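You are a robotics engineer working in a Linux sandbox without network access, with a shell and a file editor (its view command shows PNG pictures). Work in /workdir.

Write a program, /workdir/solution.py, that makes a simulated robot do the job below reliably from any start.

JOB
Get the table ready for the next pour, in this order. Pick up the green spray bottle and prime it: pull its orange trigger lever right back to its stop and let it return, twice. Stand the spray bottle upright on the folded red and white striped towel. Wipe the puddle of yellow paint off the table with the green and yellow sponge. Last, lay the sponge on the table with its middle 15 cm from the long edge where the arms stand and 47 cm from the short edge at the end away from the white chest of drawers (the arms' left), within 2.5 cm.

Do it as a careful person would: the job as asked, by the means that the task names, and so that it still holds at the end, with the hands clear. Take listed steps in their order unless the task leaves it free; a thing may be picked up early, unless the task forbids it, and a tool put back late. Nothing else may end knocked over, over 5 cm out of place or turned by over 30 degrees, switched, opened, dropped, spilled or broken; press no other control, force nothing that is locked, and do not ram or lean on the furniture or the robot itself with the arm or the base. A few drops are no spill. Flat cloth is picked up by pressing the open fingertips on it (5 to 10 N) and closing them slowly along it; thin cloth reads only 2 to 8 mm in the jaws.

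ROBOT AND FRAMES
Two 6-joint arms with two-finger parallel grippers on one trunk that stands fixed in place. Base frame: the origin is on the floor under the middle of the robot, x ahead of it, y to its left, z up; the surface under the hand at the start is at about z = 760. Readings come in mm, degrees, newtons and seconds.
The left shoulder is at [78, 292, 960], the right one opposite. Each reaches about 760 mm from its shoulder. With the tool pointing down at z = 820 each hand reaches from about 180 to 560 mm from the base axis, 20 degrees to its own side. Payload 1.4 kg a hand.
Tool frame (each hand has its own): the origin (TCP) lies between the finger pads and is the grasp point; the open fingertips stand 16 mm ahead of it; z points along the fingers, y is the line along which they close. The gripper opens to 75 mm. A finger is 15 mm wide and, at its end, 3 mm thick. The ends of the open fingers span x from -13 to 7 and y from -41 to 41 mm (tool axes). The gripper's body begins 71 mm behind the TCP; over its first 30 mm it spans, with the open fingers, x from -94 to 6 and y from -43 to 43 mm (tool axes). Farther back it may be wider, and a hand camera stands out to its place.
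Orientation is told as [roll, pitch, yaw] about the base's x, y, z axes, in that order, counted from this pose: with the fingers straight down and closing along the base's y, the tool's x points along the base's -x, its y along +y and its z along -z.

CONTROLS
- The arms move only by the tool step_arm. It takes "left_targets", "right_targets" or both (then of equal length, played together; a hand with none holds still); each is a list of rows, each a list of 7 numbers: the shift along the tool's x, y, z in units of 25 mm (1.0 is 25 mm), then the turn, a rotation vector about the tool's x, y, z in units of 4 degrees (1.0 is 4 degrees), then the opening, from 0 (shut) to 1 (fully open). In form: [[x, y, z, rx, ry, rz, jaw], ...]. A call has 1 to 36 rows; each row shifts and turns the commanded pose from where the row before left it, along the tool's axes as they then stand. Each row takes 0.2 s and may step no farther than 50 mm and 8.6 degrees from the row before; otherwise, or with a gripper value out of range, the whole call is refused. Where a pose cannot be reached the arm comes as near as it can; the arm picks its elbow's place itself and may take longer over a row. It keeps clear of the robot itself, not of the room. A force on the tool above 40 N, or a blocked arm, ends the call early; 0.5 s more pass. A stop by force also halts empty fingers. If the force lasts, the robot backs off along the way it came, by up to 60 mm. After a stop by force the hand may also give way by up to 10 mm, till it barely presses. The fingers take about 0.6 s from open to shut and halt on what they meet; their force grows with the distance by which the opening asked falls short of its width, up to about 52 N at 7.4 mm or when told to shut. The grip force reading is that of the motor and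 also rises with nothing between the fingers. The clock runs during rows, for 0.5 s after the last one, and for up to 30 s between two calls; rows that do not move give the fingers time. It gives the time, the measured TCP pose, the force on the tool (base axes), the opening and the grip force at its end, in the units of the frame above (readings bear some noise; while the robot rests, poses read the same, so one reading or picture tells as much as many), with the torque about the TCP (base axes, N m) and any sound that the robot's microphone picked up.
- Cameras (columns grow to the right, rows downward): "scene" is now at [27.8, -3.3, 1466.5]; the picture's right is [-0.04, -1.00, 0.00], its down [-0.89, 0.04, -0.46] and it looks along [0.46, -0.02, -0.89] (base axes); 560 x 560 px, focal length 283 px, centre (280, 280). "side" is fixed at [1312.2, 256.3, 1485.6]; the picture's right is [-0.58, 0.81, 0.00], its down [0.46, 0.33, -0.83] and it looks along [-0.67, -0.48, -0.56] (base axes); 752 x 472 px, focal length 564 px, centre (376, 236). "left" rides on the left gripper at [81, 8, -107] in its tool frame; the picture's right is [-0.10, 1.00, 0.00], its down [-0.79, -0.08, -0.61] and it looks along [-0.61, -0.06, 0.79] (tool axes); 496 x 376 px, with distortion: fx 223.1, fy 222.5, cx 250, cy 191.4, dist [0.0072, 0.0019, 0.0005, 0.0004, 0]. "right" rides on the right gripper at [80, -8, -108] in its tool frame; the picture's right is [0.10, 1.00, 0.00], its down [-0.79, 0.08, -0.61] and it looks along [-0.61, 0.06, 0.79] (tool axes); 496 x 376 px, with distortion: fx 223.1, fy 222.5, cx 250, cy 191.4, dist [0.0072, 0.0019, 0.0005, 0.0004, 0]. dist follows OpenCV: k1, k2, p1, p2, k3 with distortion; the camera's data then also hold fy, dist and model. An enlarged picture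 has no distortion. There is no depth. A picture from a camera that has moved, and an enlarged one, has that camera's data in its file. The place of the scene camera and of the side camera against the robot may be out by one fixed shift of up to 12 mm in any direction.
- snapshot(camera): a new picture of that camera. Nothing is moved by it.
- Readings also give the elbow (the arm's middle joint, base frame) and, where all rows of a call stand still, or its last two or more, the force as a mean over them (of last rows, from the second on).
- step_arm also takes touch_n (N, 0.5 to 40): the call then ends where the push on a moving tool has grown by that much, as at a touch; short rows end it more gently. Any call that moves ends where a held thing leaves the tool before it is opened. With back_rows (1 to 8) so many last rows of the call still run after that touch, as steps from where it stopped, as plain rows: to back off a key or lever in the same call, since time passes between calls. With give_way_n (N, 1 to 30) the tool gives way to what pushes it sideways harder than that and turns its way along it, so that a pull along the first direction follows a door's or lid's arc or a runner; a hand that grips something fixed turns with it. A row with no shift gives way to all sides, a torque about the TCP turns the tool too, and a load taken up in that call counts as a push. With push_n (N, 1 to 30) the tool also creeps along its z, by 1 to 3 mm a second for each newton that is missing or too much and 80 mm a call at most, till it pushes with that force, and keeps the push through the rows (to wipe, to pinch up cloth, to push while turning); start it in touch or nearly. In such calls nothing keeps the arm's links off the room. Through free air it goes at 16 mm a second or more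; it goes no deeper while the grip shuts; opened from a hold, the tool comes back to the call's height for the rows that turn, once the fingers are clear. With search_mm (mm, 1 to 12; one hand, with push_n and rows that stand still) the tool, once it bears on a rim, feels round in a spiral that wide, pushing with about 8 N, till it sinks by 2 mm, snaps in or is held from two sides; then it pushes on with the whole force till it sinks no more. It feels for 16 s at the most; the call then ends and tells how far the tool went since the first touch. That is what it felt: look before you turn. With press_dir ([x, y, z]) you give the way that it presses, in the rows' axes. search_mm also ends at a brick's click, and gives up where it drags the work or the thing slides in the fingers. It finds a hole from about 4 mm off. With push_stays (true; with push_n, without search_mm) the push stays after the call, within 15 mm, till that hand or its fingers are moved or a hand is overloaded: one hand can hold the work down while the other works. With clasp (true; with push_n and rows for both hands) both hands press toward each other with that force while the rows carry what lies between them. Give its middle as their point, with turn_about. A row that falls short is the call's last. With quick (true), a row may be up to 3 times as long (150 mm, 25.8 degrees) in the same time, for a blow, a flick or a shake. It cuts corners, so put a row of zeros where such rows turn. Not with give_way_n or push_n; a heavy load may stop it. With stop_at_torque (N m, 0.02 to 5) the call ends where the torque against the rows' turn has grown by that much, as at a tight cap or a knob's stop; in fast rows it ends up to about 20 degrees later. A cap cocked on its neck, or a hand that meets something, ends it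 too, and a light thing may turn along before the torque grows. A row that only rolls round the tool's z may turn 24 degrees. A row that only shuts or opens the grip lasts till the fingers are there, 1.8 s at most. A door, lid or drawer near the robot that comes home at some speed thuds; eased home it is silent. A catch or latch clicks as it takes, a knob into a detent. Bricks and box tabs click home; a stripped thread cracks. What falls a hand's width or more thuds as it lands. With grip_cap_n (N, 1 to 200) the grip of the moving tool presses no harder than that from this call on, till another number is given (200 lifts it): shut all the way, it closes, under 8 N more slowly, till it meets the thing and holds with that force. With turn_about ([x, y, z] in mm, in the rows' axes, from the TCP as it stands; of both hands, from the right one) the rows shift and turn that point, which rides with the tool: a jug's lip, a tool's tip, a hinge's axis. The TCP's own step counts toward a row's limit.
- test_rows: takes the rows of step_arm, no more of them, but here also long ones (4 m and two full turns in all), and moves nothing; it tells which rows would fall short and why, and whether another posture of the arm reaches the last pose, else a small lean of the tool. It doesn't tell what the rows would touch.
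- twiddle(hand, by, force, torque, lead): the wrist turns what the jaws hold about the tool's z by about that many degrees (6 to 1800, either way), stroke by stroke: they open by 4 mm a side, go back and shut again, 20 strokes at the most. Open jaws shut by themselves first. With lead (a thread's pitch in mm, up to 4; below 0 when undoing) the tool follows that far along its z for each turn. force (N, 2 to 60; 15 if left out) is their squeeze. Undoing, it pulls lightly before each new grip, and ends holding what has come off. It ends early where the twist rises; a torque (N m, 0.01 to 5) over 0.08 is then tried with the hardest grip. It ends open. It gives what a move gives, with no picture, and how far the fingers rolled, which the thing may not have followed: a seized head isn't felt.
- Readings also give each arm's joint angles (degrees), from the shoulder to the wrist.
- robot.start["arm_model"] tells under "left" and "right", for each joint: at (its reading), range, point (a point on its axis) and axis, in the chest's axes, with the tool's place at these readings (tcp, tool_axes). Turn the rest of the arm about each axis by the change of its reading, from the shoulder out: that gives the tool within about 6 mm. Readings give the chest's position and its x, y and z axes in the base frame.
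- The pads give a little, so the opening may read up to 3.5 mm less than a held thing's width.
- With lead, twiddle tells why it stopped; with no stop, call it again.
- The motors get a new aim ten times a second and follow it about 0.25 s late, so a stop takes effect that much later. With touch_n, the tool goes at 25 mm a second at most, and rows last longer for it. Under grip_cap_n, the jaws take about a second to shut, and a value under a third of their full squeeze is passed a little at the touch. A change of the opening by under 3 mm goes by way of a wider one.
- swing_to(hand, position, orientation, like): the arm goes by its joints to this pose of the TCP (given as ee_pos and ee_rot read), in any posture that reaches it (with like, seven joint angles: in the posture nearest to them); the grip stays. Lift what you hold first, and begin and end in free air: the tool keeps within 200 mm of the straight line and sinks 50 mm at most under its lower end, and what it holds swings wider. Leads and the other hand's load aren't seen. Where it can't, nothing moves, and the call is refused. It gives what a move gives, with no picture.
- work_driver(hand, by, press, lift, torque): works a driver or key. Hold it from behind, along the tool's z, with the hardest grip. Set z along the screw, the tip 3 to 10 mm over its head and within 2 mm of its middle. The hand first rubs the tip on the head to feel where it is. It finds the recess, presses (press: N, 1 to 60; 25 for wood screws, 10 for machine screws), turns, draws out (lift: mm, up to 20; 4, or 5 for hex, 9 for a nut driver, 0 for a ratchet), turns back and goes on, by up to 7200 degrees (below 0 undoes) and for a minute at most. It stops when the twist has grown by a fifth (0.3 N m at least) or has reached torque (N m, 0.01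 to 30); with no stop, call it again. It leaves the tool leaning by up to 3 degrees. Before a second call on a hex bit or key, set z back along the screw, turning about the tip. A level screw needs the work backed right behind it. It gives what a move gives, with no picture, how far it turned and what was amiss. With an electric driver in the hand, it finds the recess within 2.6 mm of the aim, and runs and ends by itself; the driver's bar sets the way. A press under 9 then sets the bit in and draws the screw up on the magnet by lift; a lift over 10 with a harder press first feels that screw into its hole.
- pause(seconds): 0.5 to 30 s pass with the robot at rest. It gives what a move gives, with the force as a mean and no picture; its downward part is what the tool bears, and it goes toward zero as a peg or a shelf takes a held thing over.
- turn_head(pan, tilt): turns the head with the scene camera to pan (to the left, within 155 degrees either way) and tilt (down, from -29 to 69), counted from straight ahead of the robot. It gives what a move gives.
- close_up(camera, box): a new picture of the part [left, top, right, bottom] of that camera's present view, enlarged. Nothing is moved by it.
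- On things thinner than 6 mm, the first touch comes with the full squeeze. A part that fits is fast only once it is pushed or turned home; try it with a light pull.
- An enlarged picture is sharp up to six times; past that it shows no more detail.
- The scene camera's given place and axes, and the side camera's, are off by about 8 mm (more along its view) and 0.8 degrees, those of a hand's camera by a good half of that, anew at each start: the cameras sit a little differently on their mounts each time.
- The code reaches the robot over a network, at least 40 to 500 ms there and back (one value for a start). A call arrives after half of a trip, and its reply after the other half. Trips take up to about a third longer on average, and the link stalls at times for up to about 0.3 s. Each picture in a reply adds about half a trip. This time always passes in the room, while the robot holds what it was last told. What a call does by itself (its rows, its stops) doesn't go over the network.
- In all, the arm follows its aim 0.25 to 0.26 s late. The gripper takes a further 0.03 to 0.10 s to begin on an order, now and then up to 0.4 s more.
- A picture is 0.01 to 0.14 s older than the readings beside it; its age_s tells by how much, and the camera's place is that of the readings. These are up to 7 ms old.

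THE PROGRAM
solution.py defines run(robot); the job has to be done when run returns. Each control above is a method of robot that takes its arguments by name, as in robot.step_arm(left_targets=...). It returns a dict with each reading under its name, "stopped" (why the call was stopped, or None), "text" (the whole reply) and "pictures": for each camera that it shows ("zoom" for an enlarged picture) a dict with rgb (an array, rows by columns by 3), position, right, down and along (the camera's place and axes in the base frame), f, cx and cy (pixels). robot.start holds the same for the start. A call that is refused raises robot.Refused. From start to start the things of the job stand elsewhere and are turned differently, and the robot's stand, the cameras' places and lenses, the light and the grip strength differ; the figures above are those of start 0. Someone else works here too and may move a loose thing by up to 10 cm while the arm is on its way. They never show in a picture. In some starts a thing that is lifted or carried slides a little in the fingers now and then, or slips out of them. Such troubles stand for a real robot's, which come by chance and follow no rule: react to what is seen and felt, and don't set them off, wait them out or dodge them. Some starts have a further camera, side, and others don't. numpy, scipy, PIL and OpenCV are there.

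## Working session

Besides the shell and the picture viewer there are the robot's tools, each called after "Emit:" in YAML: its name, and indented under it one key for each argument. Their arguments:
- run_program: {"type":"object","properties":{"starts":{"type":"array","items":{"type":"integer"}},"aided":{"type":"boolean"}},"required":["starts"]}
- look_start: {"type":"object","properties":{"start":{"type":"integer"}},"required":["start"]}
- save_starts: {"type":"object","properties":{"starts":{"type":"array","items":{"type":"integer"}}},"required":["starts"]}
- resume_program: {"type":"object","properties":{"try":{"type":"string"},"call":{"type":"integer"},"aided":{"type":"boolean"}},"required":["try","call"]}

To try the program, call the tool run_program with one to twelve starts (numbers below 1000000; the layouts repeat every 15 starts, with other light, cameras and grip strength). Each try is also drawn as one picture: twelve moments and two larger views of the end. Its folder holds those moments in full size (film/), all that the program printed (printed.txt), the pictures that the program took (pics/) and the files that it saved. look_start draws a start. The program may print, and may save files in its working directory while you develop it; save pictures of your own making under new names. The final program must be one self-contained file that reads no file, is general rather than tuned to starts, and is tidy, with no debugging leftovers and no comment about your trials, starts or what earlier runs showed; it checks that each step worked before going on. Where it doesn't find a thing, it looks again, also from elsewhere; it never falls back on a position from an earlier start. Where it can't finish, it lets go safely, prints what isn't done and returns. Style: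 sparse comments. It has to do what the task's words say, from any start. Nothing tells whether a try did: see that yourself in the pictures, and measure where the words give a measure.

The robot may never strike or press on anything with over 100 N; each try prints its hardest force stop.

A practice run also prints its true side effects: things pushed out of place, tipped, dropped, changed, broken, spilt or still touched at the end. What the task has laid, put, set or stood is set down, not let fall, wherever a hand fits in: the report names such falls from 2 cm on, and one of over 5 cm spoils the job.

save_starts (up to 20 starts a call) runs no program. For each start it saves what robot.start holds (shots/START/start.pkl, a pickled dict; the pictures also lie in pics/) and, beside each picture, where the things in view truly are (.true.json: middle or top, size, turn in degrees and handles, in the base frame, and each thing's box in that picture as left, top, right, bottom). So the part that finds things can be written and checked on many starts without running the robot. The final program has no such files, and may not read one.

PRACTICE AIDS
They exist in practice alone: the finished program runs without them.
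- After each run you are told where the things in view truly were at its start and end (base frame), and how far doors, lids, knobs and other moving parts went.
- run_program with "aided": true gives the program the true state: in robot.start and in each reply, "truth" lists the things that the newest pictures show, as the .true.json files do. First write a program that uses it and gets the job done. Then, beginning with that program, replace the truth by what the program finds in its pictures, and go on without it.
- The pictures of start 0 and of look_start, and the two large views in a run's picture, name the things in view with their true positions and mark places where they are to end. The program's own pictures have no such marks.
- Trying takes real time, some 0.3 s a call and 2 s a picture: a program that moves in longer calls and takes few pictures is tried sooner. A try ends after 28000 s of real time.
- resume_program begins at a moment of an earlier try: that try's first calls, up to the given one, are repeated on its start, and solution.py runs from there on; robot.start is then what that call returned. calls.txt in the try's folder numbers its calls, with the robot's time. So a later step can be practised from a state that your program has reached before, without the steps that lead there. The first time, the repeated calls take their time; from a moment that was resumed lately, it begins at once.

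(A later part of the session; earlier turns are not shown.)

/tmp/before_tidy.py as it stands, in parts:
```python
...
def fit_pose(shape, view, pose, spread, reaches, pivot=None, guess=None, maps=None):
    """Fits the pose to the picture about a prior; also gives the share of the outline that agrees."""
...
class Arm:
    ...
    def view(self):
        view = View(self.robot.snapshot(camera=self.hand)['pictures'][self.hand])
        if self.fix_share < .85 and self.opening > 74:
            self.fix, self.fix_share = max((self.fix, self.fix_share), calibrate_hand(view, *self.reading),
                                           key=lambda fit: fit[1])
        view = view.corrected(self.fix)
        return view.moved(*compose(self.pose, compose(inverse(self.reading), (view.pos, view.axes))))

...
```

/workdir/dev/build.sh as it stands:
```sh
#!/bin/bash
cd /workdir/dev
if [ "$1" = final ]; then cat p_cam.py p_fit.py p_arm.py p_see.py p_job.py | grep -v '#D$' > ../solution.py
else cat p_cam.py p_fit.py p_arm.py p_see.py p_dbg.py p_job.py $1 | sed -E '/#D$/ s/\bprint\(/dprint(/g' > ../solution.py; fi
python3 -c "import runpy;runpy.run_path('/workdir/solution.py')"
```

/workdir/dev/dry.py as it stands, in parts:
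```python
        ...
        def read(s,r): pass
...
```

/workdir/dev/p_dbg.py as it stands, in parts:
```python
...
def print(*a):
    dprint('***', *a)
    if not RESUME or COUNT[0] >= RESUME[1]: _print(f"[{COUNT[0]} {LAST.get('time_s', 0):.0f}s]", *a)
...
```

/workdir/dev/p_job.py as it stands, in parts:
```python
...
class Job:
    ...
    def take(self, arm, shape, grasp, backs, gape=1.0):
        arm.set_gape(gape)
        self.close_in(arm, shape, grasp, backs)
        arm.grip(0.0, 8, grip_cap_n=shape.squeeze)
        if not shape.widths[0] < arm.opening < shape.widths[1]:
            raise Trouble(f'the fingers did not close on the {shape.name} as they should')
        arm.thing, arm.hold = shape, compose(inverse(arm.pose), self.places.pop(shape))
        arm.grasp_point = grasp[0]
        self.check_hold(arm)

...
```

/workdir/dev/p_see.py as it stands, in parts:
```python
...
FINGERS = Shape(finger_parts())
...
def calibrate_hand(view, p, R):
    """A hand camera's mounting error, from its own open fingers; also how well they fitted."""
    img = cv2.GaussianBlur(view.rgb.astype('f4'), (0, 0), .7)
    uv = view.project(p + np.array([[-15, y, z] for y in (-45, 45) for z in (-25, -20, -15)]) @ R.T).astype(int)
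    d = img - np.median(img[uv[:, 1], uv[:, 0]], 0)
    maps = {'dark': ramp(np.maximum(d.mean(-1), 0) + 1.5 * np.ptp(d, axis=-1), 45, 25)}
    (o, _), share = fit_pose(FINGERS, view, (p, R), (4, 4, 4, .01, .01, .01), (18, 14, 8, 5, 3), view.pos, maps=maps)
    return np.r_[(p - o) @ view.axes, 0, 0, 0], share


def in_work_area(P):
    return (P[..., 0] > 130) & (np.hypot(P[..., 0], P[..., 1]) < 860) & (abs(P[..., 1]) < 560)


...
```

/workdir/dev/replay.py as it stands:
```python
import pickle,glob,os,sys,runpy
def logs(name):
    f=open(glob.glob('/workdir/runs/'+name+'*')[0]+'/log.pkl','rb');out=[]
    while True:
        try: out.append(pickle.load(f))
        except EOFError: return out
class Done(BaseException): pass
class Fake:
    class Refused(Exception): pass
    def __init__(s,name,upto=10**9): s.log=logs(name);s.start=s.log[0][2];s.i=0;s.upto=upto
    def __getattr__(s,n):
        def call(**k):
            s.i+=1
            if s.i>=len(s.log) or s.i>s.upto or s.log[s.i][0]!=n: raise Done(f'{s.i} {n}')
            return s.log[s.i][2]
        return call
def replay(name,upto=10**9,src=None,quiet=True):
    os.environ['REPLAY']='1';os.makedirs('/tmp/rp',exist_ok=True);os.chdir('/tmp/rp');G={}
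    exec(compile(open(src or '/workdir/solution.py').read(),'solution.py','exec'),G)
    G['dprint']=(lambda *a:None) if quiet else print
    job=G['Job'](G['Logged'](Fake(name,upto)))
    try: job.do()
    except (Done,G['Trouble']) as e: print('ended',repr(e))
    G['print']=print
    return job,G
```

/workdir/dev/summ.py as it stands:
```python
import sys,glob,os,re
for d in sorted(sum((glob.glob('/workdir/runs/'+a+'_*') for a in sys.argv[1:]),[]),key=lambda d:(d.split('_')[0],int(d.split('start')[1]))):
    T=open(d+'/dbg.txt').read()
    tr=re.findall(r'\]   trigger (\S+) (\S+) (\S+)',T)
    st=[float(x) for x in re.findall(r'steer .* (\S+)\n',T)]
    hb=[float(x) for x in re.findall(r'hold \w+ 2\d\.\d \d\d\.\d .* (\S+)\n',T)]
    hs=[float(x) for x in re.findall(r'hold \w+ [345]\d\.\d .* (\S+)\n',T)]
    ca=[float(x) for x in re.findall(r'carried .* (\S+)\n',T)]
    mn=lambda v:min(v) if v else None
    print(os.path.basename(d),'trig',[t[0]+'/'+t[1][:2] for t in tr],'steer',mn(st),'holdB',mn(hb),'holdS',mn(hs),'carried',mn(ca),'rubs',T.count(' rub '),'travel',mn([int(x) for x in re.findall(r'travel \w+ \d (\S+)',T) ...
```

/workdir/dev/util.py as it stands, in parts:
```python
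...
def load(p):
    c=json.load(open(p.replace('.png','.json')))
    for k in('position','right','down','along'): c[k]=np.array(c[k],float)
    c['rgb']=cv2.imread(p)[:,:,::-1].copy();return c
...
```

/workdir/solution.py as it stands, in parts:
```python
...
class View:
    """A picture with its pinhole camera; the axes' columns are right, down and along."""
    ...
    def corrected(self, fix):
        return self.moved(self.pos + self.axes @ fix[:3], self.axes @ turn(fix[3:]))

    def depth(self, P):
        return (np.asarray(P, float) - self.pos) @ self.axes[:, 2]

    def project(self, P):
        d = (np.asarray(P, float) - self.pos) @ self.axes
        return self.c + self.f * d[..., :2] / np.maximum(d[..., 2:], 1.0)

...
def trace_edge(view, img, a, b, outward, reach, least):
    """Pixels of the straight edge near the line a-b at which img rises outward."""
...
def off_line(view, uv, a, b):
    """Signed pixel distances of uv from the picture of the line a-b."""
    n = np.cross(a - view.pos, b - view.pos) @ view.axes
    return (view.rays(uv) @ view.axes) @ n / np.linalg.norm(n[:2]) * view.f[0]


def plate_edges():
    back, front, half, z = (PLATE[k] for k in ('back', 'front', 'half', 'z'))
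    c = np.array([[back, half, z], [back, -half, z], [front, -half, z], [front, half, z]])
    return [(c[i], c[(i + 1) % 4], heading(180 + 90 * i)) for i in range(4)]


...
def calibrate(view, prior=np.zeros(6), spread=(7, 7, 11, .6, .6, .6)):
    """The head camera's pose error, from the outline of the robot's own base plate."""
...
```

Emit:
run_program:
  starts: [41,51,46,4,31,35,32,37]
  aided: true

```text
start 41: the program ran to its end; ended at 280 s after 184 calls; force stops 0; side effects: none; picture: runs/020_start41/film.png
truly, at the start (base frame, mm): small spray bottle middle [325.0, 81.0, 872.0], turned -106.0 degrees; small spray bottle trigger middle [334.0, 111.0, 940.0], turned to -0.0 degrees (shut 0.0, open 20.0); folded tea towel middle [408.0, -101.0, 768.0], turned 129.0 degrees; sponge middle [361.0, 231.0, 776.0]; table front edge top [305.0, -250.0, 760.0], turned -90.0 degrees; stand cup middle [637.0, 173.0, 786.0], turned -80.0 degrees; teal paint bottle middle [674.0, -158.0, 870.0], turned -91.0 degrees; gold paint bottle middle [673.0, -202.0, 870.0], turned -91.0 degrees
truly, at the end (base frame, mm): small spray bottle middle [412.0, -101.0, 889.0], turned -159.0 degrees; small spray bottle trigger middle [441.0, -91.0, 957.0], turned to -0.0 degrees (shut 0.0, open 20.0); folded tea towel middle [408.0, -101.0, 768.0], turned 129.0 degrees; sponge middle [334.0, 197.0, 776.0]; table front edge top [305.0, -250.0, 760.0], turned -90.0 degrees; dark blue paint bottle middle [676.0, -340.0, 870.0], turned -92.0 degrees; green paint bottle middle [673.0, -291.0, 870.0], turned -91.0 degrees; cream paint bottle middle [674.0, -247.0, 870.0], turned -91.0 degrees; gold paint bottle middle [673.0, -202.0, 870.0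], turned -91.0 degrees
truly, parts that move: small spray bottle trigger turns from 0 (shut) to 20 (open) degrees: -0 at the start, -0 to 20 on the way, -0 at the end; teal paint bottle nozzle turns from 0 (shut) to 180 (open) degrees: 0 at the start, 0 to 0 on the way, 0 at the end; gold paint bottle nozzle turns from 0 (shut) to 180 (open) degrees: -0 at the start, -0 to -0 on the way, -0 at the end; cream paint bottle nozzle turns from 0 (shut) to 180 (open) degrees: 0 at the start, 0 to 0 on the way, 0 at the end; dryer switch slides from 0 (shut) to 16 (open) mm: -0 at the start, -0 to -0 on the way, -0 at the end
[184 274s] Done.

start 51: the program ran to its end; ended at 315 s after 216 calls; force stops 0; side effects: none; picture: runs/020_start51/film.png
truly, at the start (base frame, mm): small spray bottle middle [451.0, 31.0, 872.0], turned -51.0 degrees; small spray bottle trigger middle [432.0, 54.0, 940.0], turned to -0.0 degrees (shut 0.0, open 20.0); folded tea towel middle [441.0, -270.0, 768.0], turned 177.0 degrees; sponge middle [377.0, 203.0, 776.0]; table front edge top [405.0, -250.0, 760.0], turned -90.0 degrees
truly, at the end (base frame, mm): small spray bottle middle [435.0, -276.0, 889.0], turned 50.0 degrees; small spray bottle trigger middle [416.0, -299.0, 957.0], turned to -0.0 degrees (shut 0.0, open 20.0); folded tea towel middle [441.0, -270.0, 768.0], turned 177.0 degrees; sponge middle [432.0, 195.0, 776.0]; table front edge top [405.0, -250.0, 760.0], turned -90.0 degrees
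truly, parts that move: small spray bottle trigger turns from 0 (shut) to 20 (open) degrees: -0 at the start, -0 to 20 on the way, -0 at the end; teal paint bottle nozzle turns from 0 (shut) to 180 (open) degrees: 0 at the start, 0 to 0 on the way, 0 at the end; gold paint bottle nozzle turns from 0 (shut) to 180 (open) degrees: -0 at the start, -0 to -0 on the way, -0 at the end; cream paint bottle nozzle turns from 0 (shut) to 180 (open) degrees: 0 at the start, 0 to 0 on the way, 0 at the end; green paint bottle nozzle turns from 0 (shut) to 180 (open) degrees: 0 at the start, 0 to 0 on the way, 0 at the end
[216 310s] Done.

start 46: the program ran to its end; ended at 1208 s after 682 calls; force stops 0; side effects: none; picture: runs/020_start46/film.png
truly, at the start (base frame, mm): small spray bottle middle [405.0, 26.0, 872.0], turned -58.0 degrees; small spray bottle trigger middle [388.0, 52.0, 940.0], turned to -0.0 degrees (shut 0.0, open 20.0); folded tea towel middle [641.0, -160.0, 768.0], turned 21.0 degrees; sponge middle [286.0, 171.0, 776.0]; table front edge top [605.0, -173.0, 760.0], turned -45.0 degrees; stand cup middle [540.0, 362.0, 786.0], turned -35.0 degrees; hair dryer middle [286.0, 552.0, 789.0], turned -58.0 degrees
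truly, at the end (base frame, mm): small spray bottle middle [656.0, -158.0, 889.0], turned -170.0 degrees; small spray bottle trigger middle [686.0, -153.0, 957.0], turned to -0.0 degrees (shut 0.0, open 20.0); folded tea towel middle [641.0, -160.0, 768.0], turned 21.0 degrees; sponge middle [311.0, 163.0, 776.0]; table front edge top [605.0, -173.0, 760.0], turned -45.0 degrees; stand cup middle [540.0, 362.0, 786.0], turned -35.0 degrees
truly, parts that move: small spray bottle trigger turns from 0 (shut) to 20 (open) degrees: -0 at the start, -0 to 20 on the way, -0 at the end; teal paint bottle nozzle turns from 0 (shut) to 180 (open) degrees: 0 at the start, 0 to 0 on the way, 0 at the end; gold paint bottle nozzle turns from 0 (shut) to 180 (open) degrees: -0 at the start, -0 to -0 on the way, -0 at the end; green paint bottle nozzle turns from 0 (shut) to 180 (open) degrees: 0 at the start, 0 to 0 on the way, 0 at the end
[114 202s] prime: the trigger did not go back to its stop
[197 348s] prime: the trigger did not go back to its stop
[282 498s] prime: the trigger did not go back to its stop
[358 634s] prime: the trigger did not go back to its stop
[439 778s] prime: the trigger did not go back to its stop
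[524 925s] prime: the trigger did not go back to its stop
[682 1201s] Done.

start 4: the program ran to its end; ended at 472 s after 293 calls; force stops 0; side effects: none; picture: runs/020_start4/film.png
truly, at the start (base frame, mm): small spray bottle middle [488.0, 33.0, 872.0], turned -76.0 degrees; small spray bottle trigger middle [480.0, 63.0, 940.0], turned to -0.0 degrees (shut 0.0, open 20.0); folded tea towel middle [472.0, -266.0, 768.0], turned -83.0 degrees; sponge middle [478.0, 191.0, 776.0]; table front edge top [405.0, -250.0, 760.0], turned -90.0 degrees
truly, at the end (base frame, mm): small spray bottle middle [466.0, -276.0, 889.0], turned 51.0 degrees; small spray bottle trigger middle [447.0, -300.0, 957.0], turned to -0.0 degrees (shut 0.0, open 20.0); folded tea towel middle [472.0, -266.0, 768.0], turned -83.0 degrees; sponge middle [434.0, 196.0, 776.0]; table front edge top [405.0, -250.0, 760.0], turned -90.0 degrees
truly, parts that move: small spray bottle trigger turns from 0 (shut) to 20 (open) degrees: -0 at the start, -0 to 20 on the way, -0 at the end; teal paint bottle nozzle turns from 0 (shut) to 180 (open) degrees: 0 at the start, 0 to 0 on the way, 0 at the end; dark blue paint bottle nozzle turns from 0 (shut) to 180 (open) degrees: 0 at the start, 0 to 0 on the way, 0 at the end
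[66 106s] prime: the bottle does not sit in the hand as it did
[114 182s] prime: the bottle has slipped out
[293 466s] Done.

start 31: the program ran to its end; ended at 283 s after 204 calls; force stops 0; side effects: none; picture: runs/020_start31/film.png
truly, at the start (base frame, mm): small spray bottle middle [405.0, 26.0, 872.0], turned -58.0 degrees; small spray bottle trigger middle [388.0, 52.0, 940.0], turned to -0.0 degrees (shut 0.0, open 20.0); folded tea towel middle [641.0, -160.0, 768.0], turned 21.0 degrees; sponge middle [286.0, 171.0, 776.0]; table front edge top [605.0, -173.0, 760.0], turned -45.0 degrees; stand cup middle [540.0, 362.0, 786.0], turned -35.0 degrees; dryer switch middle [254.0, 578.0, 788.0], slid to -0.0 (shut 0.0, open 16.0); hair dryer middle [286.0, 552.0, 789.0], turned -58.0 degrees
truly, at the end (base frame, mm): small spray bottle middle [649.0, -160.0, 889.0], turned -170.0 degrees; small spray bottle trigger middle [679.0, -154.0, 957.0], turned to -0.0 degrees (shut 0.0, open 20.0); folded tea towel middle [641.0, -160.0, 768.0], turned 21.0 degrees; sponge middle [306.0, 164.0, 776.0]; table front edge top [605.0, -173.0, 760.0], turned -45.0 degrees; stand cup middle [540.0, 362.0, 786.0], turned -35.0 degrees
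truly, parts that move: small spray bottle trigger turns from 0 (shut) to 20 (open) degrees: -0 at the start, -0 to 20 on the way, -0 at the end; dryer switch slides from 0 (shut) to 16 (open) mm: -0 at the start, -0 to -0 on the way, -0 at the end; teal paint bottle nozzle turns from 0 (shut) to 180 (open) degrees: 0 at the start, 0 to 0 on the way, 0 at the end; gold paint bottle nozzle turns from 0 (shut) to 180 (open) degrees: -0 at the start, -0 to -0 on the way, -0 at the end; green paint bottle nozzle turns from 0 (shut) to 180 (open) degrees: 0 at the start, 0 to 0 on the way, 0 at the end
[204 279s] Done.

start 35: the program ran to its end; ended at 258 s after 175 calls; force stops 0; side effects: none; picture: runs/020_start35/film.png
truly, at the start (base frame, mm): small spray bottle middle [431.0, 46.0, 872.0], turned 52.0 degrees; small spray bottle trigger middle [412.0, 22.0, 940.0], turned to -0.0 degrees (shut 0.0, open 20.0); folded tea towel middle [433.0, -177.0, 768.0], turned -138.0 degrees; sponge middle [473.0, 173.0, 776.0]; table front edge top [405.0, -300.0, 760.0], turned -90.0 degrees
truly, at the end (base frame, mm): small spray bottle middle [428.0, -183.0, 889.0], turned 71.0 degrees; small spray bottle trigger middle [418.0, -212.0, 957.0], turned to -0.0 degrees (shut 0.0, open 20.0); folded tea towel middle [433.0, -177.0, 768.0], turned -138.0 degrees; sponge middle [431.0, 141.0, 776.0]; table front edge top [405.0, -300.0, 760.0], turned -90.0 degrees
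truly, parts that move: small spray bottle trigger turns from 0 (shut) to 20 (open) degrees: -0 at the start, -0 to 20 on the way, -0 at the end; teal paint bottle nozzle turns from 0 (shut) to 180 (open) degrees: 0 at the start, 0 to 0 on the way, 0 at the end; gold paint bottle nozzle turns from 0 (shut) to 180 (open) degrees: -0 at the start, -0 to -0 on the way, -0 at the end; cream paint bottle nozzle turns from 0 (shut) to 180 (open) degrees: 0 at the start, 0 to 0 on the way, 0 at the end
[175 254s] Done.

start 32: the program ran to its end; ended at 244 s after 173 calls; force stops 0; side effects: none; picture: runs/020_start32/film.png
truly, at the start (base frame, mm): small spray bottle middle [393.0, 74.0, 872.0], turned 11.0 degrees; small spray bottle trigger middle [363.0, 69.0, 940.0], turned to -0.0 degrees (shut 0.0, open 20.0); folded tea towel middle [423.0, -187.0, 768.0], turned -178.0 degrees; sponge middle [442.0, 209.0, 776.0]; table front edge top [355.0, -300.0, 760.0], turned -90.0 degrees; stand cup middle [688.0, 123.0, 786.0], turned -80.0 degrees
truly, at the end (base frame, mm): small spray bottle middle [412.0, -191.0, 889.0], turned 60.0 degrees; small spray bottle trigger middle [397.0, -218.0, 957.0], turned to -0.0 degrees (shut 0.0, open 20.0); folded tea towel middle [423.0, -187.0, 768.0], turned -178.0 degrees; sponge middle [383.0, 147.0, 776.0]; table front edge top [355.0, -300.0, 760.0], turned -90.0 degrees
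truly, parts that move: small spray bottle trigger turns from 0 (shut) to 20 (open) degrees: -0 at the start, -0 to 20 on the way, -0 at the end; teal paint bottle nozzle turns from 0 (shut) to 180 (open) degrees: 0 at the start, 0 to 0 on the way, 0 at the end; gold paint bottle nozzle turns from 0 (shut) to 180 (open) degrees: -0 at the start, -0 to -0 on the way, -0 at the end; cream paint bottle nozzle turns from 0 (shut) to 180 (open) degrees: 0 at the start, 0 to 0 on the way, 0 at the end
[173 240s] Done.

start 37: the program ran to its end; ended at 329 s after 203 calls; force stops 0; side effects: none; picture: runs/020_start37/film.png
truly, at the start (base frame, mm): small spray bottle middle [501.0, -7.0, 872.0], turned 172.0 degrees; small spray bottle trigger middle [532.0, -11.0, 940.0], turned to -0.0 degrees (shut 0.0, open 20.0); folded tea towel middle [447.0, -306.0, 768.0], turned 140.0 degrees; sponge middle [431.0, 225.0, 776.0]; table front edge top [405.0, -300.0, 760.0], turned -90.0 degrees
truly, at the end (base frame, mm): small spray bottle middle [454.0, -304.0, 889.0], turned -160.0 degrees; small spray bottle trigger middle [483.0, -293.0, 957.0], turned to -0.0 degrees (shut 0.0, open 20.0); folded tea towel middle [447.0, -306.0, 768.0], turned 140.0 degrees; sponge middle [436.0, 150.0, 776.0]; table front edge top [405.0, -300.0, 760.0], turned -90.0 degrees
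truly, parts that move: small spray bottle trigger turns from 0 (shut) to 20 (open) degrees: -0 at the start, -0 to 20 on the way, -0 at the end; teal paint bottle nozzle turns from 0 (shut) to 180 (open) degrees: 0 at the start, 0 to 0 on the way, 0 at the end; gold paint bottle nozzle turns from 0 (shut) to 180 (open) degrees: -0 at the start, -0 to -0 on the way, -0 at the end; cream paint bottle nozzle turns from 0 (shut) to 180 (open) degrees: 0 at the start, 0 to 0 on the way, 0 at the end; dryer switch slides from 0 (shut) to 16 (open) mm: -0 at the start, -0 to -0 on the way, -0 at the end
[203 323s] Done.
```

```bash
cd /workdir/dev; python3 contact.py 020; python3 summ.py 020 | cut -c1-330; sed -n '/prime at/,/\*\*\*/p' ../runs/020_start46/dbg.txt | sed -n '/travel left/,/\*\*\*/p' | grep -v settle | head -28 | cut -c1-120; grep -B5 'does not sit' ../runs/020_start4/dbg.txt | cut -c1-140
```

```text
020_start31 az 0 tilt 55 right pushed [-0. -0. -0.] on squeeze [-1.  1.  1.] iters 2 0 q3 -76 rel [-42.   1.   8.]
020_start32 az 180 tilt 55 right pushed [0. 0. 0.] on squeeze [ 1. -2.  1.] iters 1 0 q3 -67 rel [-36.   8.  19.]
020_start35 az 180 tilt 55 right pushed [-0.  0.  0.] on squeeze [ 1. -2.  0.] iters 1 0 q3 -71 rel [-39.  14.  16.]
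020_start37 az 0 tilt 55 right pushed [-0.  0.  0.] on squeeze [-2.  2.  2.] iters 1 0 q3 -76 rel [-31.  12.  14.]
020_start4 az 180 tilt 55 right pushed [-0. -0.  0.] on squeeze [ 1. -1.  0.] iters 1 0 q3 -72 rel [-53.  11.  17.]
020_start41 az 0 tilt 55 right pushed [-0.  0.  0.] on squeeze [-1.  1.  1.] iters 1 0 q3 -75 rel [-58.   2.   5.]
020_start46 az 0 tilt 55 right pushed [-0.  0. -0.] on squeeze [-2.  4.  7.] iters 2 2 q3 -78 rel [-53.  -3.  27.]
020_start51 az 180 tilt 55 right pushed [-0. -0.  1.] on squeeze [ 0. -1.  0.] iters 1 0 q3 -64 rel [-50.   5.  12.]
020_start4 trig ['18/51', '0/74', '18/52', '0/74'] steer 0.64 holdB 0.24 holdS 0.59 carried 0.21 rubs 1 travel 17 off ['1.36']
020_start31 trig ['20/50', '0/74', '20/51', '0/75'] steer 0.63 holdB 0.83 holdS 0.63 carried 0.65 rubs 1 travel 35 off ['3.93']
020_start32 trig ['18/51', '0/75', '18/51', '0/75'] steer 0.73 holdB 0.85 holdS 0.51 carried 0.25 rubs 1 travel 35 off ['4.05']
020_start35 trig ['18/52', '0/75', '18/52', '0/74'] steer 0.67 holdB 0.85 holdS 0.52 carried 0.76 rubs 1 travel 24 off ['3.14']
020_start37 trig ['18/50', '0/74', '18/50', '0/74'] steer 0.77 holdB 0.89 holdS 0.53 carried 0.66 rubs 2 travel 35 off ['7.25']
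020_start41 trig ['20/51', '0/75', '18/49', '0/74'] steer 0.67 holdB 0.7 holdS 0.5 carried 0.67 rubs 1 travel 35 off ['3.24']
020_start46 trig ['18/49', '0/75', '18/49', '0/75'] steer 0.63 holdB 0.73 holdS 0.62 carried 0.63 rubs 1 travel 35 off ['0.88']
020_start51 trig ['18/52', '0/75', '18/52', '0/75'] steer 0.69 holdB 0.77 holdS 0.61 carried 0.34 rubs 1 travel 32 off ['3.30']
[83 134s]   travel left 2 35
[85 142s]   steer left bottle [ 0.1 13.7 -1.2] [-0.1 -5.5 -0.3] 0.9
[87 145s]   steer left bottle [0.8 1.1 1.1] [-0.4 -0.2 -1.2] 0.85
[87 145s]   miss 45 [0.4 2.7 1.1]
[89 147s]   steer left bottle [1.5 1.9 0.5] [-0.3 -0.  -0.6] 0.8
[89 147s]   miss 45 [0.7 2.4 1.6]
[92 152s]   steer left bottle [-4.2 -2.9 -0.1] [0.5 0.3 2.5] 0.65
[92 152s]   miss 0 [0.6 4.5 1.3]
[95 155s]   steer left bottle [-0.6  0.4  1.2] [0.4 0.  1.3] 0.64
[95 155s]   miss 0 [0.7 0.3 0.8]
[99 165s]   steer left bottle [ 3.5 -3.   1.9] [-0.1 -0.6  0.1] 0.64
[99 165s]   miss 0 [3.  3.9 3.4]
[101 167s]   steer left bottle [ 0.1 -0.1 -0.1] [-0.3  0.2 -0.2] 0.64
[101 167s]   miss 0 [0.7 0.3 0.6]
[107 179s]   steer left bottle [ 0.9  1.6 -0.3] [ 0.1 -0.1  0.3] 0.64
[107 179s]   miss 0 [0.8 0.5 0.9]
[112 195s]   travel left 2 35
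[114 202s] *** prime: the trigger did not go back to its stop
[163 276s]   travel left 2 35
[165 284s]   steer left bottle [-1.1 14.2  0.5] [ 0.2 -5.7  0.4] 0.9
[168 288s]   steer left bottle [1.8 0.1 2.1] [-0.4 -0.2 -1.4] 0.82
[168 288s]   miss 45 [0.9 3.2 0.4]
[170 290s]   steer left bottle [2.  2.2 0.2] [-0.4 -0.1 -0.9] 0.78
[170 290s]   miss 45 [0.2 3.1 1.6]
[172 292s]   steer left bottle [ 0.  -0.1 -0. ] [-0.2 -0.1 -0.5] 0.8
[172 292s]   miss 45 [1.6 0.3 0. ]
[174 295s]   steer left bottle [-4.5 -3.5  0.7] [0.6 0.2 2.4] 0.65
[174 295s]   miss 0 [0.6 4.8 2.8]
[63 102s]   hold right 23.6 58.7 [  1.6   0.1 199.4] [ 0.  -0.4  0.2] 0.89
[63 102s]      truth-mine [ 1.7  0.8 -0.7] tilt 0 [0.4]
[64 104s] prime at [525.   0. 795.] -100.0 -10 14.353984219953176
[66 106s]   hold right 23.6 59.3 [ 10.6  -2.3 202.8] [-0.5 -2.4  0.4] 0.24
[66 106s]      truth-mine [-26.4  -4.8 -31.1] tilt 2 [6.2]
[66 106s] *** prime: the bottle does not sit in the hand as it did
```

```bash
cd /workdir/dev; python3 - <<'E'
from replay import *
import cv2,numpy as np
f=open('/workdir/runs/020_start46/log.pkl','rb'); i=0; out=[]; trig=None
while True:
    try: n,k,r=pickle.load(f)
    except EOFError: break
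    t=next((t['now'] for t in r.get('truth') or [] if t['name']=='small spray bottle trigger'),None)
    if k.get('grip_cap_n')==35: out.append(f"{i}:{r['left_opening']}/{r['left_grasp_force']}/{t}")
    i+=1
print(' '.join(out))
ims=[cv2.imread(p) for p in ('/workdir/runs/020_start46/ov/089.jpg','/workdir/runs/020_start46/ov/095.jpg')]
for s in (37,31):
    T=open(f'/workdir/runs/020_start{s}/dbg.txt').read()
    import re
    k=int(re.search(r'\[(\d+) \d+s\]   trigger',T).group(1))
    ims.append(cv2.imread(f'/workdir/runs/020_start{s}/ov/{k-2:03d}.jpg'))
cv2.imwrite('/tmp/t.png',np.vstack([np.hstack(ims[:2]),np.hstack(ims[2:])]))
for s in (46,37,31,41,51,4,32,35):
    job,G=replay(f'020_start{s}',1)
    print(s,job.left.fix[:3].round(1),round(job.left.fix_share,2),job.right.fix[:3].round(1),round(job.right.fix_share,2))
E
```

```text
96:0.1/25.9/-0.0 102:0.0/37.9/-0.0 108:0.0/20.6/-0.0 178:0.0/7.6/-0.0 186:0.1/37.9/-0.0 191:0.3/31.2/-0.0 260:0.2/10.5/-0.0 268:0.0/23.3/-0.0 276:0.2/22.8/-0.0 342:0.0/32.0/-0.0 348:0.1/16.3/-0.0 352:0.1/16.5/-0.0 420:0.3/0.5/-0.0 425:0.0/14.1/-0.0 433:0.0/23.4/-0.0 502:0.2/6.8/-0.0 511:0.0/42.8/-0.0 518:0.0/25.0/-0.0 578:49.4/31.7/20.0 582:49.3/32.4/20.0
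ended Done('2 swing_to')
46 [-2.   1.4  0. ] 0.51 [ 1.2 -0.5  2.8] 0.96
ended Done('2 swing_to')
37 [-1.5 -3.1 -6.9] 0.96 [-7.5  0.5  7.5] 0.98
ended Done('2 swing_to')
31 [-1.9  0.1 -0.4] 0.93 [ 0.2 -2.8  4.1] 0.89
ended Done('2 swing_to')
41 [-0.7 -3.1  4.1] 0.98 [ 3.9 -2.  -4.4] 0.98
ended Done('2 swing_to')
51 [-3.2  0.8  6.3] 1.0 [0.9 5.8 3.9] 0.98
ended Done('2 swing_to')
4 [-2.   1.4  0. ] 0.51 [ 1.2 -0.5  2.8] 0.96
ended Done('2 swing_to')
32 [-3.5  3.1 -5.8] 1.0 [ 3.2 -0.3  0.8] 1.0
ended Done('2 swing_to')
35 [4.7 0.4 2.5] 0.96 [-1.  -2.6 -8.3] 0.93
```

View /tmp/t.png

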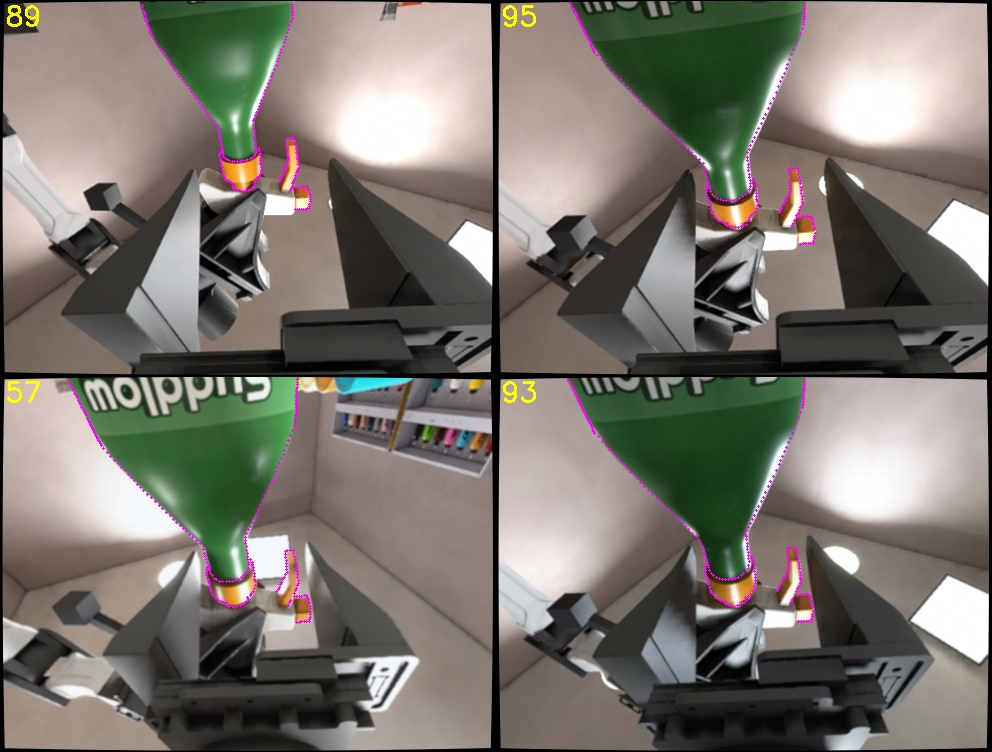

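Emit:
save_starts:
  starts: [46,100,101,102,103,104,105,106,107,108,109,110,111,112,113,114,115,116,117,118]

```text
shots/46: start.pkl, pics/000_scene.true.json, pics/000_right.true.json, pics/000_left.true.json, pics/000_side.true.json
shots/100: start.pkl, pics/000_scene.true.json, pics/000_right.true.json, pics/000_left.true.json, pics/000_side.true.json
shots/101: start.pkl, pics/000_scene.true.json, pics/000_right.true.json, pics/000_left.true.json, pics/000_side.true.json
shots/102: start.pkl, pics/000_scene.true.json, pics/000_right.true.json, pics/000_left.true.json, pics/000_side.true.json
shots/103: start.pkl, pics/000_scene.true.json, pics/000_right.true.json, pics/000_left.true.json, pics/000_side.true.json
shots/104: start.pkl, pics/000_scene.true.json, pics/000_right.true.json, pics/000_left.true.json, pics/000_side.true.json
shots/105: start.pkl, pics/000_scene.true.json, pics/000_right.true.json, pics/000_left.true.json, pics/000_side.true.json
shots/106: start.pkl, pics/000_scene.true.json, pics/000_right.true.json, pics/000_left.true.json, pics/000_side.true.json
shots/107: start.pkl, pics/000_scene.true.json, pics/000_right.true.json, pics/000_left.true.json, pics/000_side.true.json
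shots/108: start.pkl, pics/000_scene.true.json, pics/000_right.true.json, pics/000_left.true.json, pics/000_side.true.json
shots/109: start.pkl, pics/000_scene.true.json, pics/000_right.true.json, pics/000_left.true.json, pics/000_side.true.json
shots/110: start.pkl, pics/000_scene.true.json, pics/000_right.true.json, pics/000_left.true.json, pics/000_side.true.json
shots/111: start.pkl, pics/000_scene.true.json, pics/000_right.true.json, pics/000_left.true.json, pics/000_side.true.json
shots/112: start.pkl, pics/000_scene.true.json, pics/000_right.true.json, pics/000_left.true.json, pics/000_side.true.json
shots/113: start.pkl, pics/000_scene.true.json, pics/000_right.true.json, pics/000_left.true.json, pics/000_side.true.json
shots/114: start.pkl, pics/000_scene.true.json, pics/000_right.true.json, pics/000_left.true.json, pics/000_side.true.json
shots/115: start.pkl, pics/000_scene.true.json, pics/000_right.true.json, pics/000_left.true.json, pics/000_side.true.json
shots/116: start.pkl, pics/000_scene.true.json, pics/000_right.true.json, pics/000_left.true.json, pics/000_side.true.json
shots/117: start.pkl, pics/000_scene.true.json, pics/000_right.true.json, pics/000_left.true.json, pics/000_side.true.json
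shots/118: start.pkl, pics/000_scene.true.json, pics/000_right.true.json, pics/000_left.true.json, pics/000_side.true.json
```

Emit:
save_starts:
  starts: [119,120,121,122,123,124,125,126,127,128,129,130,131,132,133,134,135,136,137,138]

```text
shots/119: start.pkl, pics/000_scene.true.json, pics/000_right.true.json, pics/000_left.true.json, pics/000_side.true.json
shots/120: start.pkl, pics/000_scene.true.json, pics/000_right.true.json, pics/000_left.true.json, pics/000_side.true.json
shots/121: start.pkl, pics/000_scene.true.json, pics/000_right.true.json, pics/000_left.true.json, pics/000_side.true.json
shots/122: start.pkl, pics/000_scene.true.json, pics/000_right.true.json, pics/000_left.true.json, pics/000_side.true.json
shots/123: start.pkl, pics/000_scene.true.json, pics/000_right.true.json, pics/000_left.true.json, pics/000_side.true.json
shots/124: start.pkl, pics/000_scene.true.json, pics/000_right.true.json, pics/000_left.true.json, pics/000_side.true.json
shots/125: start.pkl, pics/000_scene.true.json, pics/000_right.true.json, pics/000_left.true.json, pics/000_side.true.json
shots/126: start.pkl, pics/000_scene.true.json, pics/000_right.true.json, pics/000_left.true.json, pics/000_side.true.json
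shots/127: start.pkl, pics/000_scene.true.json, pics/000_right.true.json, pics/000_left.true.json, pics/000_side.true.json
shots/128: start.pkl, pics/000_scene.true.json, pics/000_right.true.json, pics/000_left.true.json, pics/000_side.true.json
shots/129: start.pkl, pics/000_scene.true.json, pics/000_right.true.json, pics/000_left.true.json, pics/000_side.true.json
shots/130: start.pkl, pics/000_scene.true.json, pics/000_right.true.json, pics/000_left.true.json, pics/000_side.true.json
shots/131: start.pkl, pics/000_scene.true.json, pics/000_right.true.json, pics/000_left.true.json, pics/000_side.true.json
shots/132: start.pkl, pics/000_scene.true.json, pics/000_right.true.json, pics/000_left.true.json, pics/000_side.true.json
shots/133: start.pkl, pics/000_scene.true.json, pics/000_right.true.json, pics/000_left.true.json, pics/000_side.true.json
shots/134: start.pkl, pics/000_scene.true.json, pics/000_right.true.json, pics/000_left.true.json, pics/000_side.true.json
shots/135: start.pkl, pics/000_scene.true.json, pics/000_right.true.json, pics/000_left.true.json, pics/000_side.true.json
shots/136: start.pkl, pics/000_scene.true.json, pics/000_right.true.json, pics/000_left.true.json, pics/000_side.true.json
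shots/137: start.pkl, pics/000_scene.true.json, pics/000_right.true.json, pics/000_left.true.json, pics/000_side.true.json
shots/138: start.pkl, pics/000_scene.true.json, pics/000_right.true.json, pics/000_left.true.json, pics/000_side.true.json
```

Emit:
save_starts:
  starts: [139,140,141,142,143,144,145,146,147,148,149,150,151,152,153,154,155,156,157,158]

```text
shots/139: start.pkl, pics/000_scene.true.json, pics/000_right.true.json, pics/000_left.true.json, pics/000_side.true.json
shots/140: start.pkl, pics/000_scene.true.json, pics/000_right.true.json, pics/000_left.true.json, pics/000_side.true.json
shots/141: start.pkl, pics/000_scene.true.json, pics/000_right.true.json, pics/000_left.true.json, pics/000_side.true.json
shots/142: start.pkl, pics/000_scene.true.json, pics/000_right.true.json, pics/000_left.true.json, pics/000_side.true.json
shots/143: start.pkl, pics/000_scene.true.json, pics/000_right.true.json, pics/000_left.true.json, pics/000_side.true.json
shots/144: start.pkl, pics/000_scene.true.json, pics/000_right.true.json, pics/000_left.true.json, pics/000_side.true.json
shots/145: start.pkl, pics/000_scene.true.json, pics/000_right.true.json, pics/000_left.true.json, pics/000_side.true.json
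shots/146: start.pkl, pics/000_scene.true.json, pics/000_right.true.json, pics/000_left.true.json, pics/000_side.true.json
shots/147: start.pkl, pics/000_scene.true.json, pics/000_right.true.json, pics/000_left.true.json, pics/000_side.true.json
shots/148: start.pkl, pics/000_scene.true.json, pics/000_right.true.json, pics/000_left.true.json, pics/000_side.true.json
shots/149: start.pkl, pics/000_scene.true.json, pics/000_right.true.json, pics/000_left.true.json, pics/000_side.true.json
shots/150: start.pkl, pics/000_scene.true.json, pics/000_right.true.json, pics/000_left.true.json, pics/000_side.true.json
shots/151: start.pkl, pics/000_scene.true.json, pics/000_right.true.json, pics/000_left.true.json, pics/000_side.true.json
shots/152: start.pkl, pics/000_scene.true.json, pics/000_right.true.json, pics/000_left.true.json, pics/000_side.true.json
shots/153: start.pkl, pics/000_scene.true.json, pics/000_right.true.json, pics/000_left.true.json, pics/000_side.true.json
shots/154: start.pkl, pics/000_scene.true.json, pics/000_right.true.json, pics/000_left.true.json, pics/000_side.true.json
shots/155: start.pkl, pics/000_scene.true.json, pics/000_right.true.json, pics/000_left.true.json, pics/000_side.true.json
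shots/156: start.pkl, pics/000_scene.true.json, pics/000_right.true.json, pics/000_left.true.json, pics/000_side.true.json
shots/157: start.pkl, pics/000_scene.true.json, pics/000_right.true.json, pics/000_left.true.json, pics/000_side.true.json
shots/158: start.pkl, pics/000_scene.true.json, pics/000_right.true.json, pics/000_left.true.json, pics/000_side.true.json
```

```bash
cd /workdir/dev; python3 - <<'E'
s=open('p_see.py').read()
a=s.index('    (o, _), share = fit_pose(FINGERS'); b=s.index('def in_work_area')
s=s[:a]+'''
    def fitted(shift):
        guess = np.r_[view.axes @ shift, 0, 0, 0]
        return fit_pose(FINGERS, view, (p, R), (6, 6, 6, .01, .01, .01), (14, 8, 5, 3), view.pos, guess, maps)

    shifts = [(x, y, z) for x in (-7, 0, 7) for y in (-7, 0, 7) for z in (-18, -9, 0, 9, 18)]
    (o, _), share = max(map(fitted, shifts), key=lambda fit: fit[1])
    return np.r_[(p - o) @ view.axes, 0, 0, 0], share


'''+s[b:]
open('p_see.py','w').write(s)
E
./build.sh final; cat > hc.py <<'E'
import pickle,glob,sys,time,numpy as np
from multiprocessing import Pool
def load(p):
    G={}; exec(compile(open(p).read(),'s','exec'),G); return G
O,N=load('/tmp/before_tidy.py'),load('/workdir/solution.py')
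def one(d):
    st=pickle.load(open(d+'/start.pkl','rb')); out=[]
    class R: start=st
    for h in('left','right'):
        t=time.time(); n=N['Arm'](R,h); t=time.time()-t; o=O['Arm'](R,h)
        out.append((d.split('/')[-1],h,o.fix[:3],o.fix_share,n.fix[:3],n.fix_share,t))
    return out
if __name__=='__main__':
    with Pool() as p: res=sum(p.map(one,sorted(glob.glob('/workdir/shots/*'))),[])
    print(len(res),'time',np.mean([r[-1] for r in res]),'sd',np.std([r[4] for r in res],0).round(1),'mean',np.mean([r[4] for r in res],0).round(1),'max',abs(np.array([r[4] for r in res])).max(0).round(1))
    print('new share pct',np.percentile([r[5] for r in res],[0,2,5,10,50]).round(2))
    for r in res:
        if r[5]<.87 or np.linalg.norm(r[2]-r[4])>1.2: print(r[0],r[1],r[2].round(1),round(r[3],2),'->',r[4].round(1),round(r[5],2))
E
export OMP_NUM_THREADS=1 OPENBLAS_NUM_THREADS=1; time python3 hc.py
```

```text
160 time 0.6340610772371292 sd [2.9 3.  5.1] mean [-0.1 -0.3  1.6] max [ 8.5  7.9 19.9]
new share pct [0.72 0.78 0.91 0.93 0.98]
101 left [ 8.5 -1.9 11.4] 0.76 -> [ 8.5 -2.1 11.7] 0.76
119 left [ 5.  -2.8  1. ] 0.72 -> [ 4.9 -3.   1.4] 0.76
131 left [6.1 1.4 6.8] 0.72 -> [6.  1.3 7. ] 0.74
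134 left [ 2.  -4.1 -7.4] 0.87 -> [ 2.1 -4.  -7.5] 0.87
151 right [ 0.3 -0.6 -3.6] 0.85 -> [ 0.3 -0.6 -3.7] 0.87
18 left [ 4.  -2.2  0.5] 0.72 -> [ 4.  -2.2  0.5] 0.72
46 left [-2.   1.4  0. ] 0.51 -> [-6.7 -1.4 19.9] 0.98
real	0m55.048s
user	1m19.419s
sys	0m27.751s
```

```bash
cd /workdir/dev; cat > hd.py <<'E'
import pickle,glob,sys,time,json,numpy as np
from multiprocessing import Pool
G={}; exec(compile(open('/workdir/solution.py').read(),'s','exec'),G); globals().update({k:v for k,v in G.items() if k[0]!='_'})
def one(d):
    st=pickle.load(open(d+'/start.pkl','rb')); v=View(st['pictures']['scene'])
    fix=calibrate(v); w=v.corrected(fix)
    sup=[int((abs(off_line(w,trace_edge(w,v.rgb.astype('f4')@np.array([.6,.4,0],'f4'),*e,2,5.),*e[:2]))<.5).sum()) for e in plate_edges()]
    T=json.load(open(d+'/pics/000_scene.true.json')); T=T if isinstance(T,list) else T['things']
    t=next((t for t in T if t['name']=='sponge'),None); err=e0=None
    if t:
        c=np.array(t['corners'])[:,:2]; P=np.array([np.r_[p,z] for p in c for z in(763,789)])
        b=np.array(t['box'],float); mid=(b[:2]+b[2:])/2
        f=lambda x:((x.project(P).min(0)+x.project(P).max(0))/2-mid)*x.depth(P[0])/x.f[0]
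        err,e0=f(w),f(v)
    return d.split('/')[-1],fix,sup,err,e0
if __name__=='__main__':
    with Pool() as p: res=p.map(one,sorted(glob.glob('/workdir/shots/*')))
    F=np.array([r[1] for r in res]); print(len(res),'sd',F.std(0).round(2),'max',abs(F).max(0).round(1))
    E=np.array([r[3] for r in res if r[3] is not None]); E0=np.array([r[4] for r in res if r[3] is not None]); m=np.median(E,0)
    print(len(E),'err median',m.round(1),'sd',E.std(0).round(1),'raw sd',E0.std(0).round(1))
    for r in res:
        if (r[3] is not None and np.linalg.norm(r[3]-m)>5) or sum(r[2])<120: print(r[0],r[1].round(1),r[2],r[3] is not None and (r[3].round(1),r[4].round(1)))
E
export OMP_NUM_THREADS=1 OPENBLAS_NUM_THREADS=1; time python3 hd.py
```

```text
80 sd [6.1  6.37 7.92 0.49 0.48 0.43] max [16.1 14.8 21.5  1.3  1.1  1.2]
80 err median [-1.6  0.3] sd [4.4 2.3] raw sd [10.8  9.1]
109 [-6.2 -1.2  7.3 -0.5 -0.4 -0.6] [107, 93, 34, 78] (array([-20.1,   1.1]), array([-30.8,  11.4]))
112 [-0.5 -1.1 -0.  -0.4 -0.7  0.1] [56, 82, 37, 30] (array([-31. , -18.3]), array([-43.1, -12.9]))
137 [-0.1  8.5 16.2  0.4 -0.5 -0.4] [55, 81, 2, 50] (array([-13.7,  -0.3]), array([-15. ,   3.2]))
148 [-3.6 -5.7  9.   0.9 -0.3  0.1] [109, 101, 0, 69] (array([-13.5,  -3.3]), array([-19.4, -23.2]))
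real	0m5.865s
user	0m10.674s
sys	0m0.436s
```

```bash
cd /workdir/dev; python3 - <<'E'
from hd import *
ims=[]
for s in (109,112,137,148):
    d=f'/workdir/shots/{s}'; st=pickle.load(open(d+'/start.pkl','rb')); v=View(st['pictures']['scene']); w=v.corrected(calibrate(v))
    T=json.load(open(d+'/pics/000_scene.true.json')); T=T if isinstance(T,list) else T['things']
    t=next(t for t in T if t['name']=='sponge'); c=np.array(t['corners'])[:,:2]; P=np.array([np.r_[p,z] for p in c for z in(763,789)])
    u,q=w.project(P).mean(0).astype(int); im=cv2.resize(v.rgb[q-35:q+35,u-35:u+35],None,fx=4,fy=4,interpolation=cv2.INTER_CUBIC)
    for p in (w.project(P)-[u-35,q-35])*4: cv2.circle(im,tuple(p.astype(int).tolist()),2,(255,0,255),-1)
    ims.append(im)
cv2.imwrite('/tmp/t.png',np.hstack(ims)[:,:,::-1])
E
```

```text
(no output)
```

View /tmp/t.png

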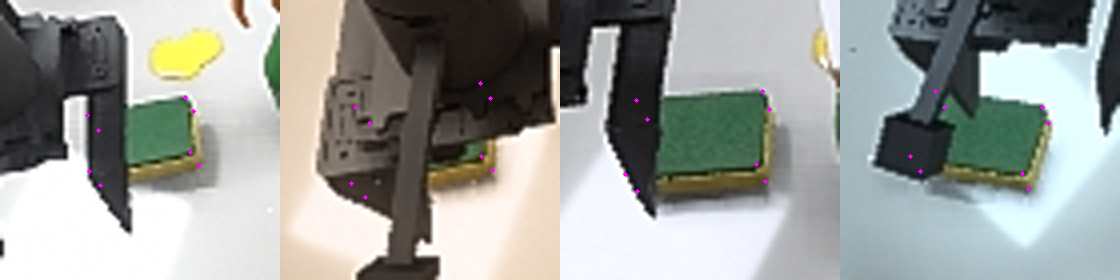

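```bash
cd /workdir/dev; sed -i "s|glob.glob('/workdir/runs/'+name+'\*')\[0\]|'/workdir/runs/'+name|" replay.py; cat tr.py | head -20; grep -v settle ../runs/020_start4/dbg.txt | sed -n '/^\[5[89] /,/^\[11[4] /p' | grep -v 'stripes\|steer\|miss\|travel' | cut -c1-135 | head -70
```

```text
import sys,numpy as np
from replay import logs
L=logs(sys.argv[1]);a,b=map(int,sys.argv[2].split('-'))
for i in range(a,min(b+1,len(L))):
    n,k,r=L[i]
    t={x['name']:x for x in r.get('truth') or []}
    s=f"{i} {n} t={r.get('time_s')} "
    for h in('left','right'):
        if h+'_targets' in k or k.get('hand')==h: s+=f"{h} rows={len(k.get(h+'_targets',[]))} {r[h+'_ee_pos']} open {r[h+'_opening']} F {r[h+'_ft_force']} "
    for nm in('small spray bottle','folded tea towel','sponge'):
        if nm in t: s+=f"| {nm[-6:]} {t[nm].get('centre')} tilt {t[nm].get('tilt')} "
    if r.get('stopped'): s+=' STOP '+r['stopped'][:40]
    if 'sound' in r.get('text','').lower(): s+=' '+[l for l in r['text'].split('\n') if 'sound' in l.lower()][0]
    print(s, list(r.get('pictures',{})))
```

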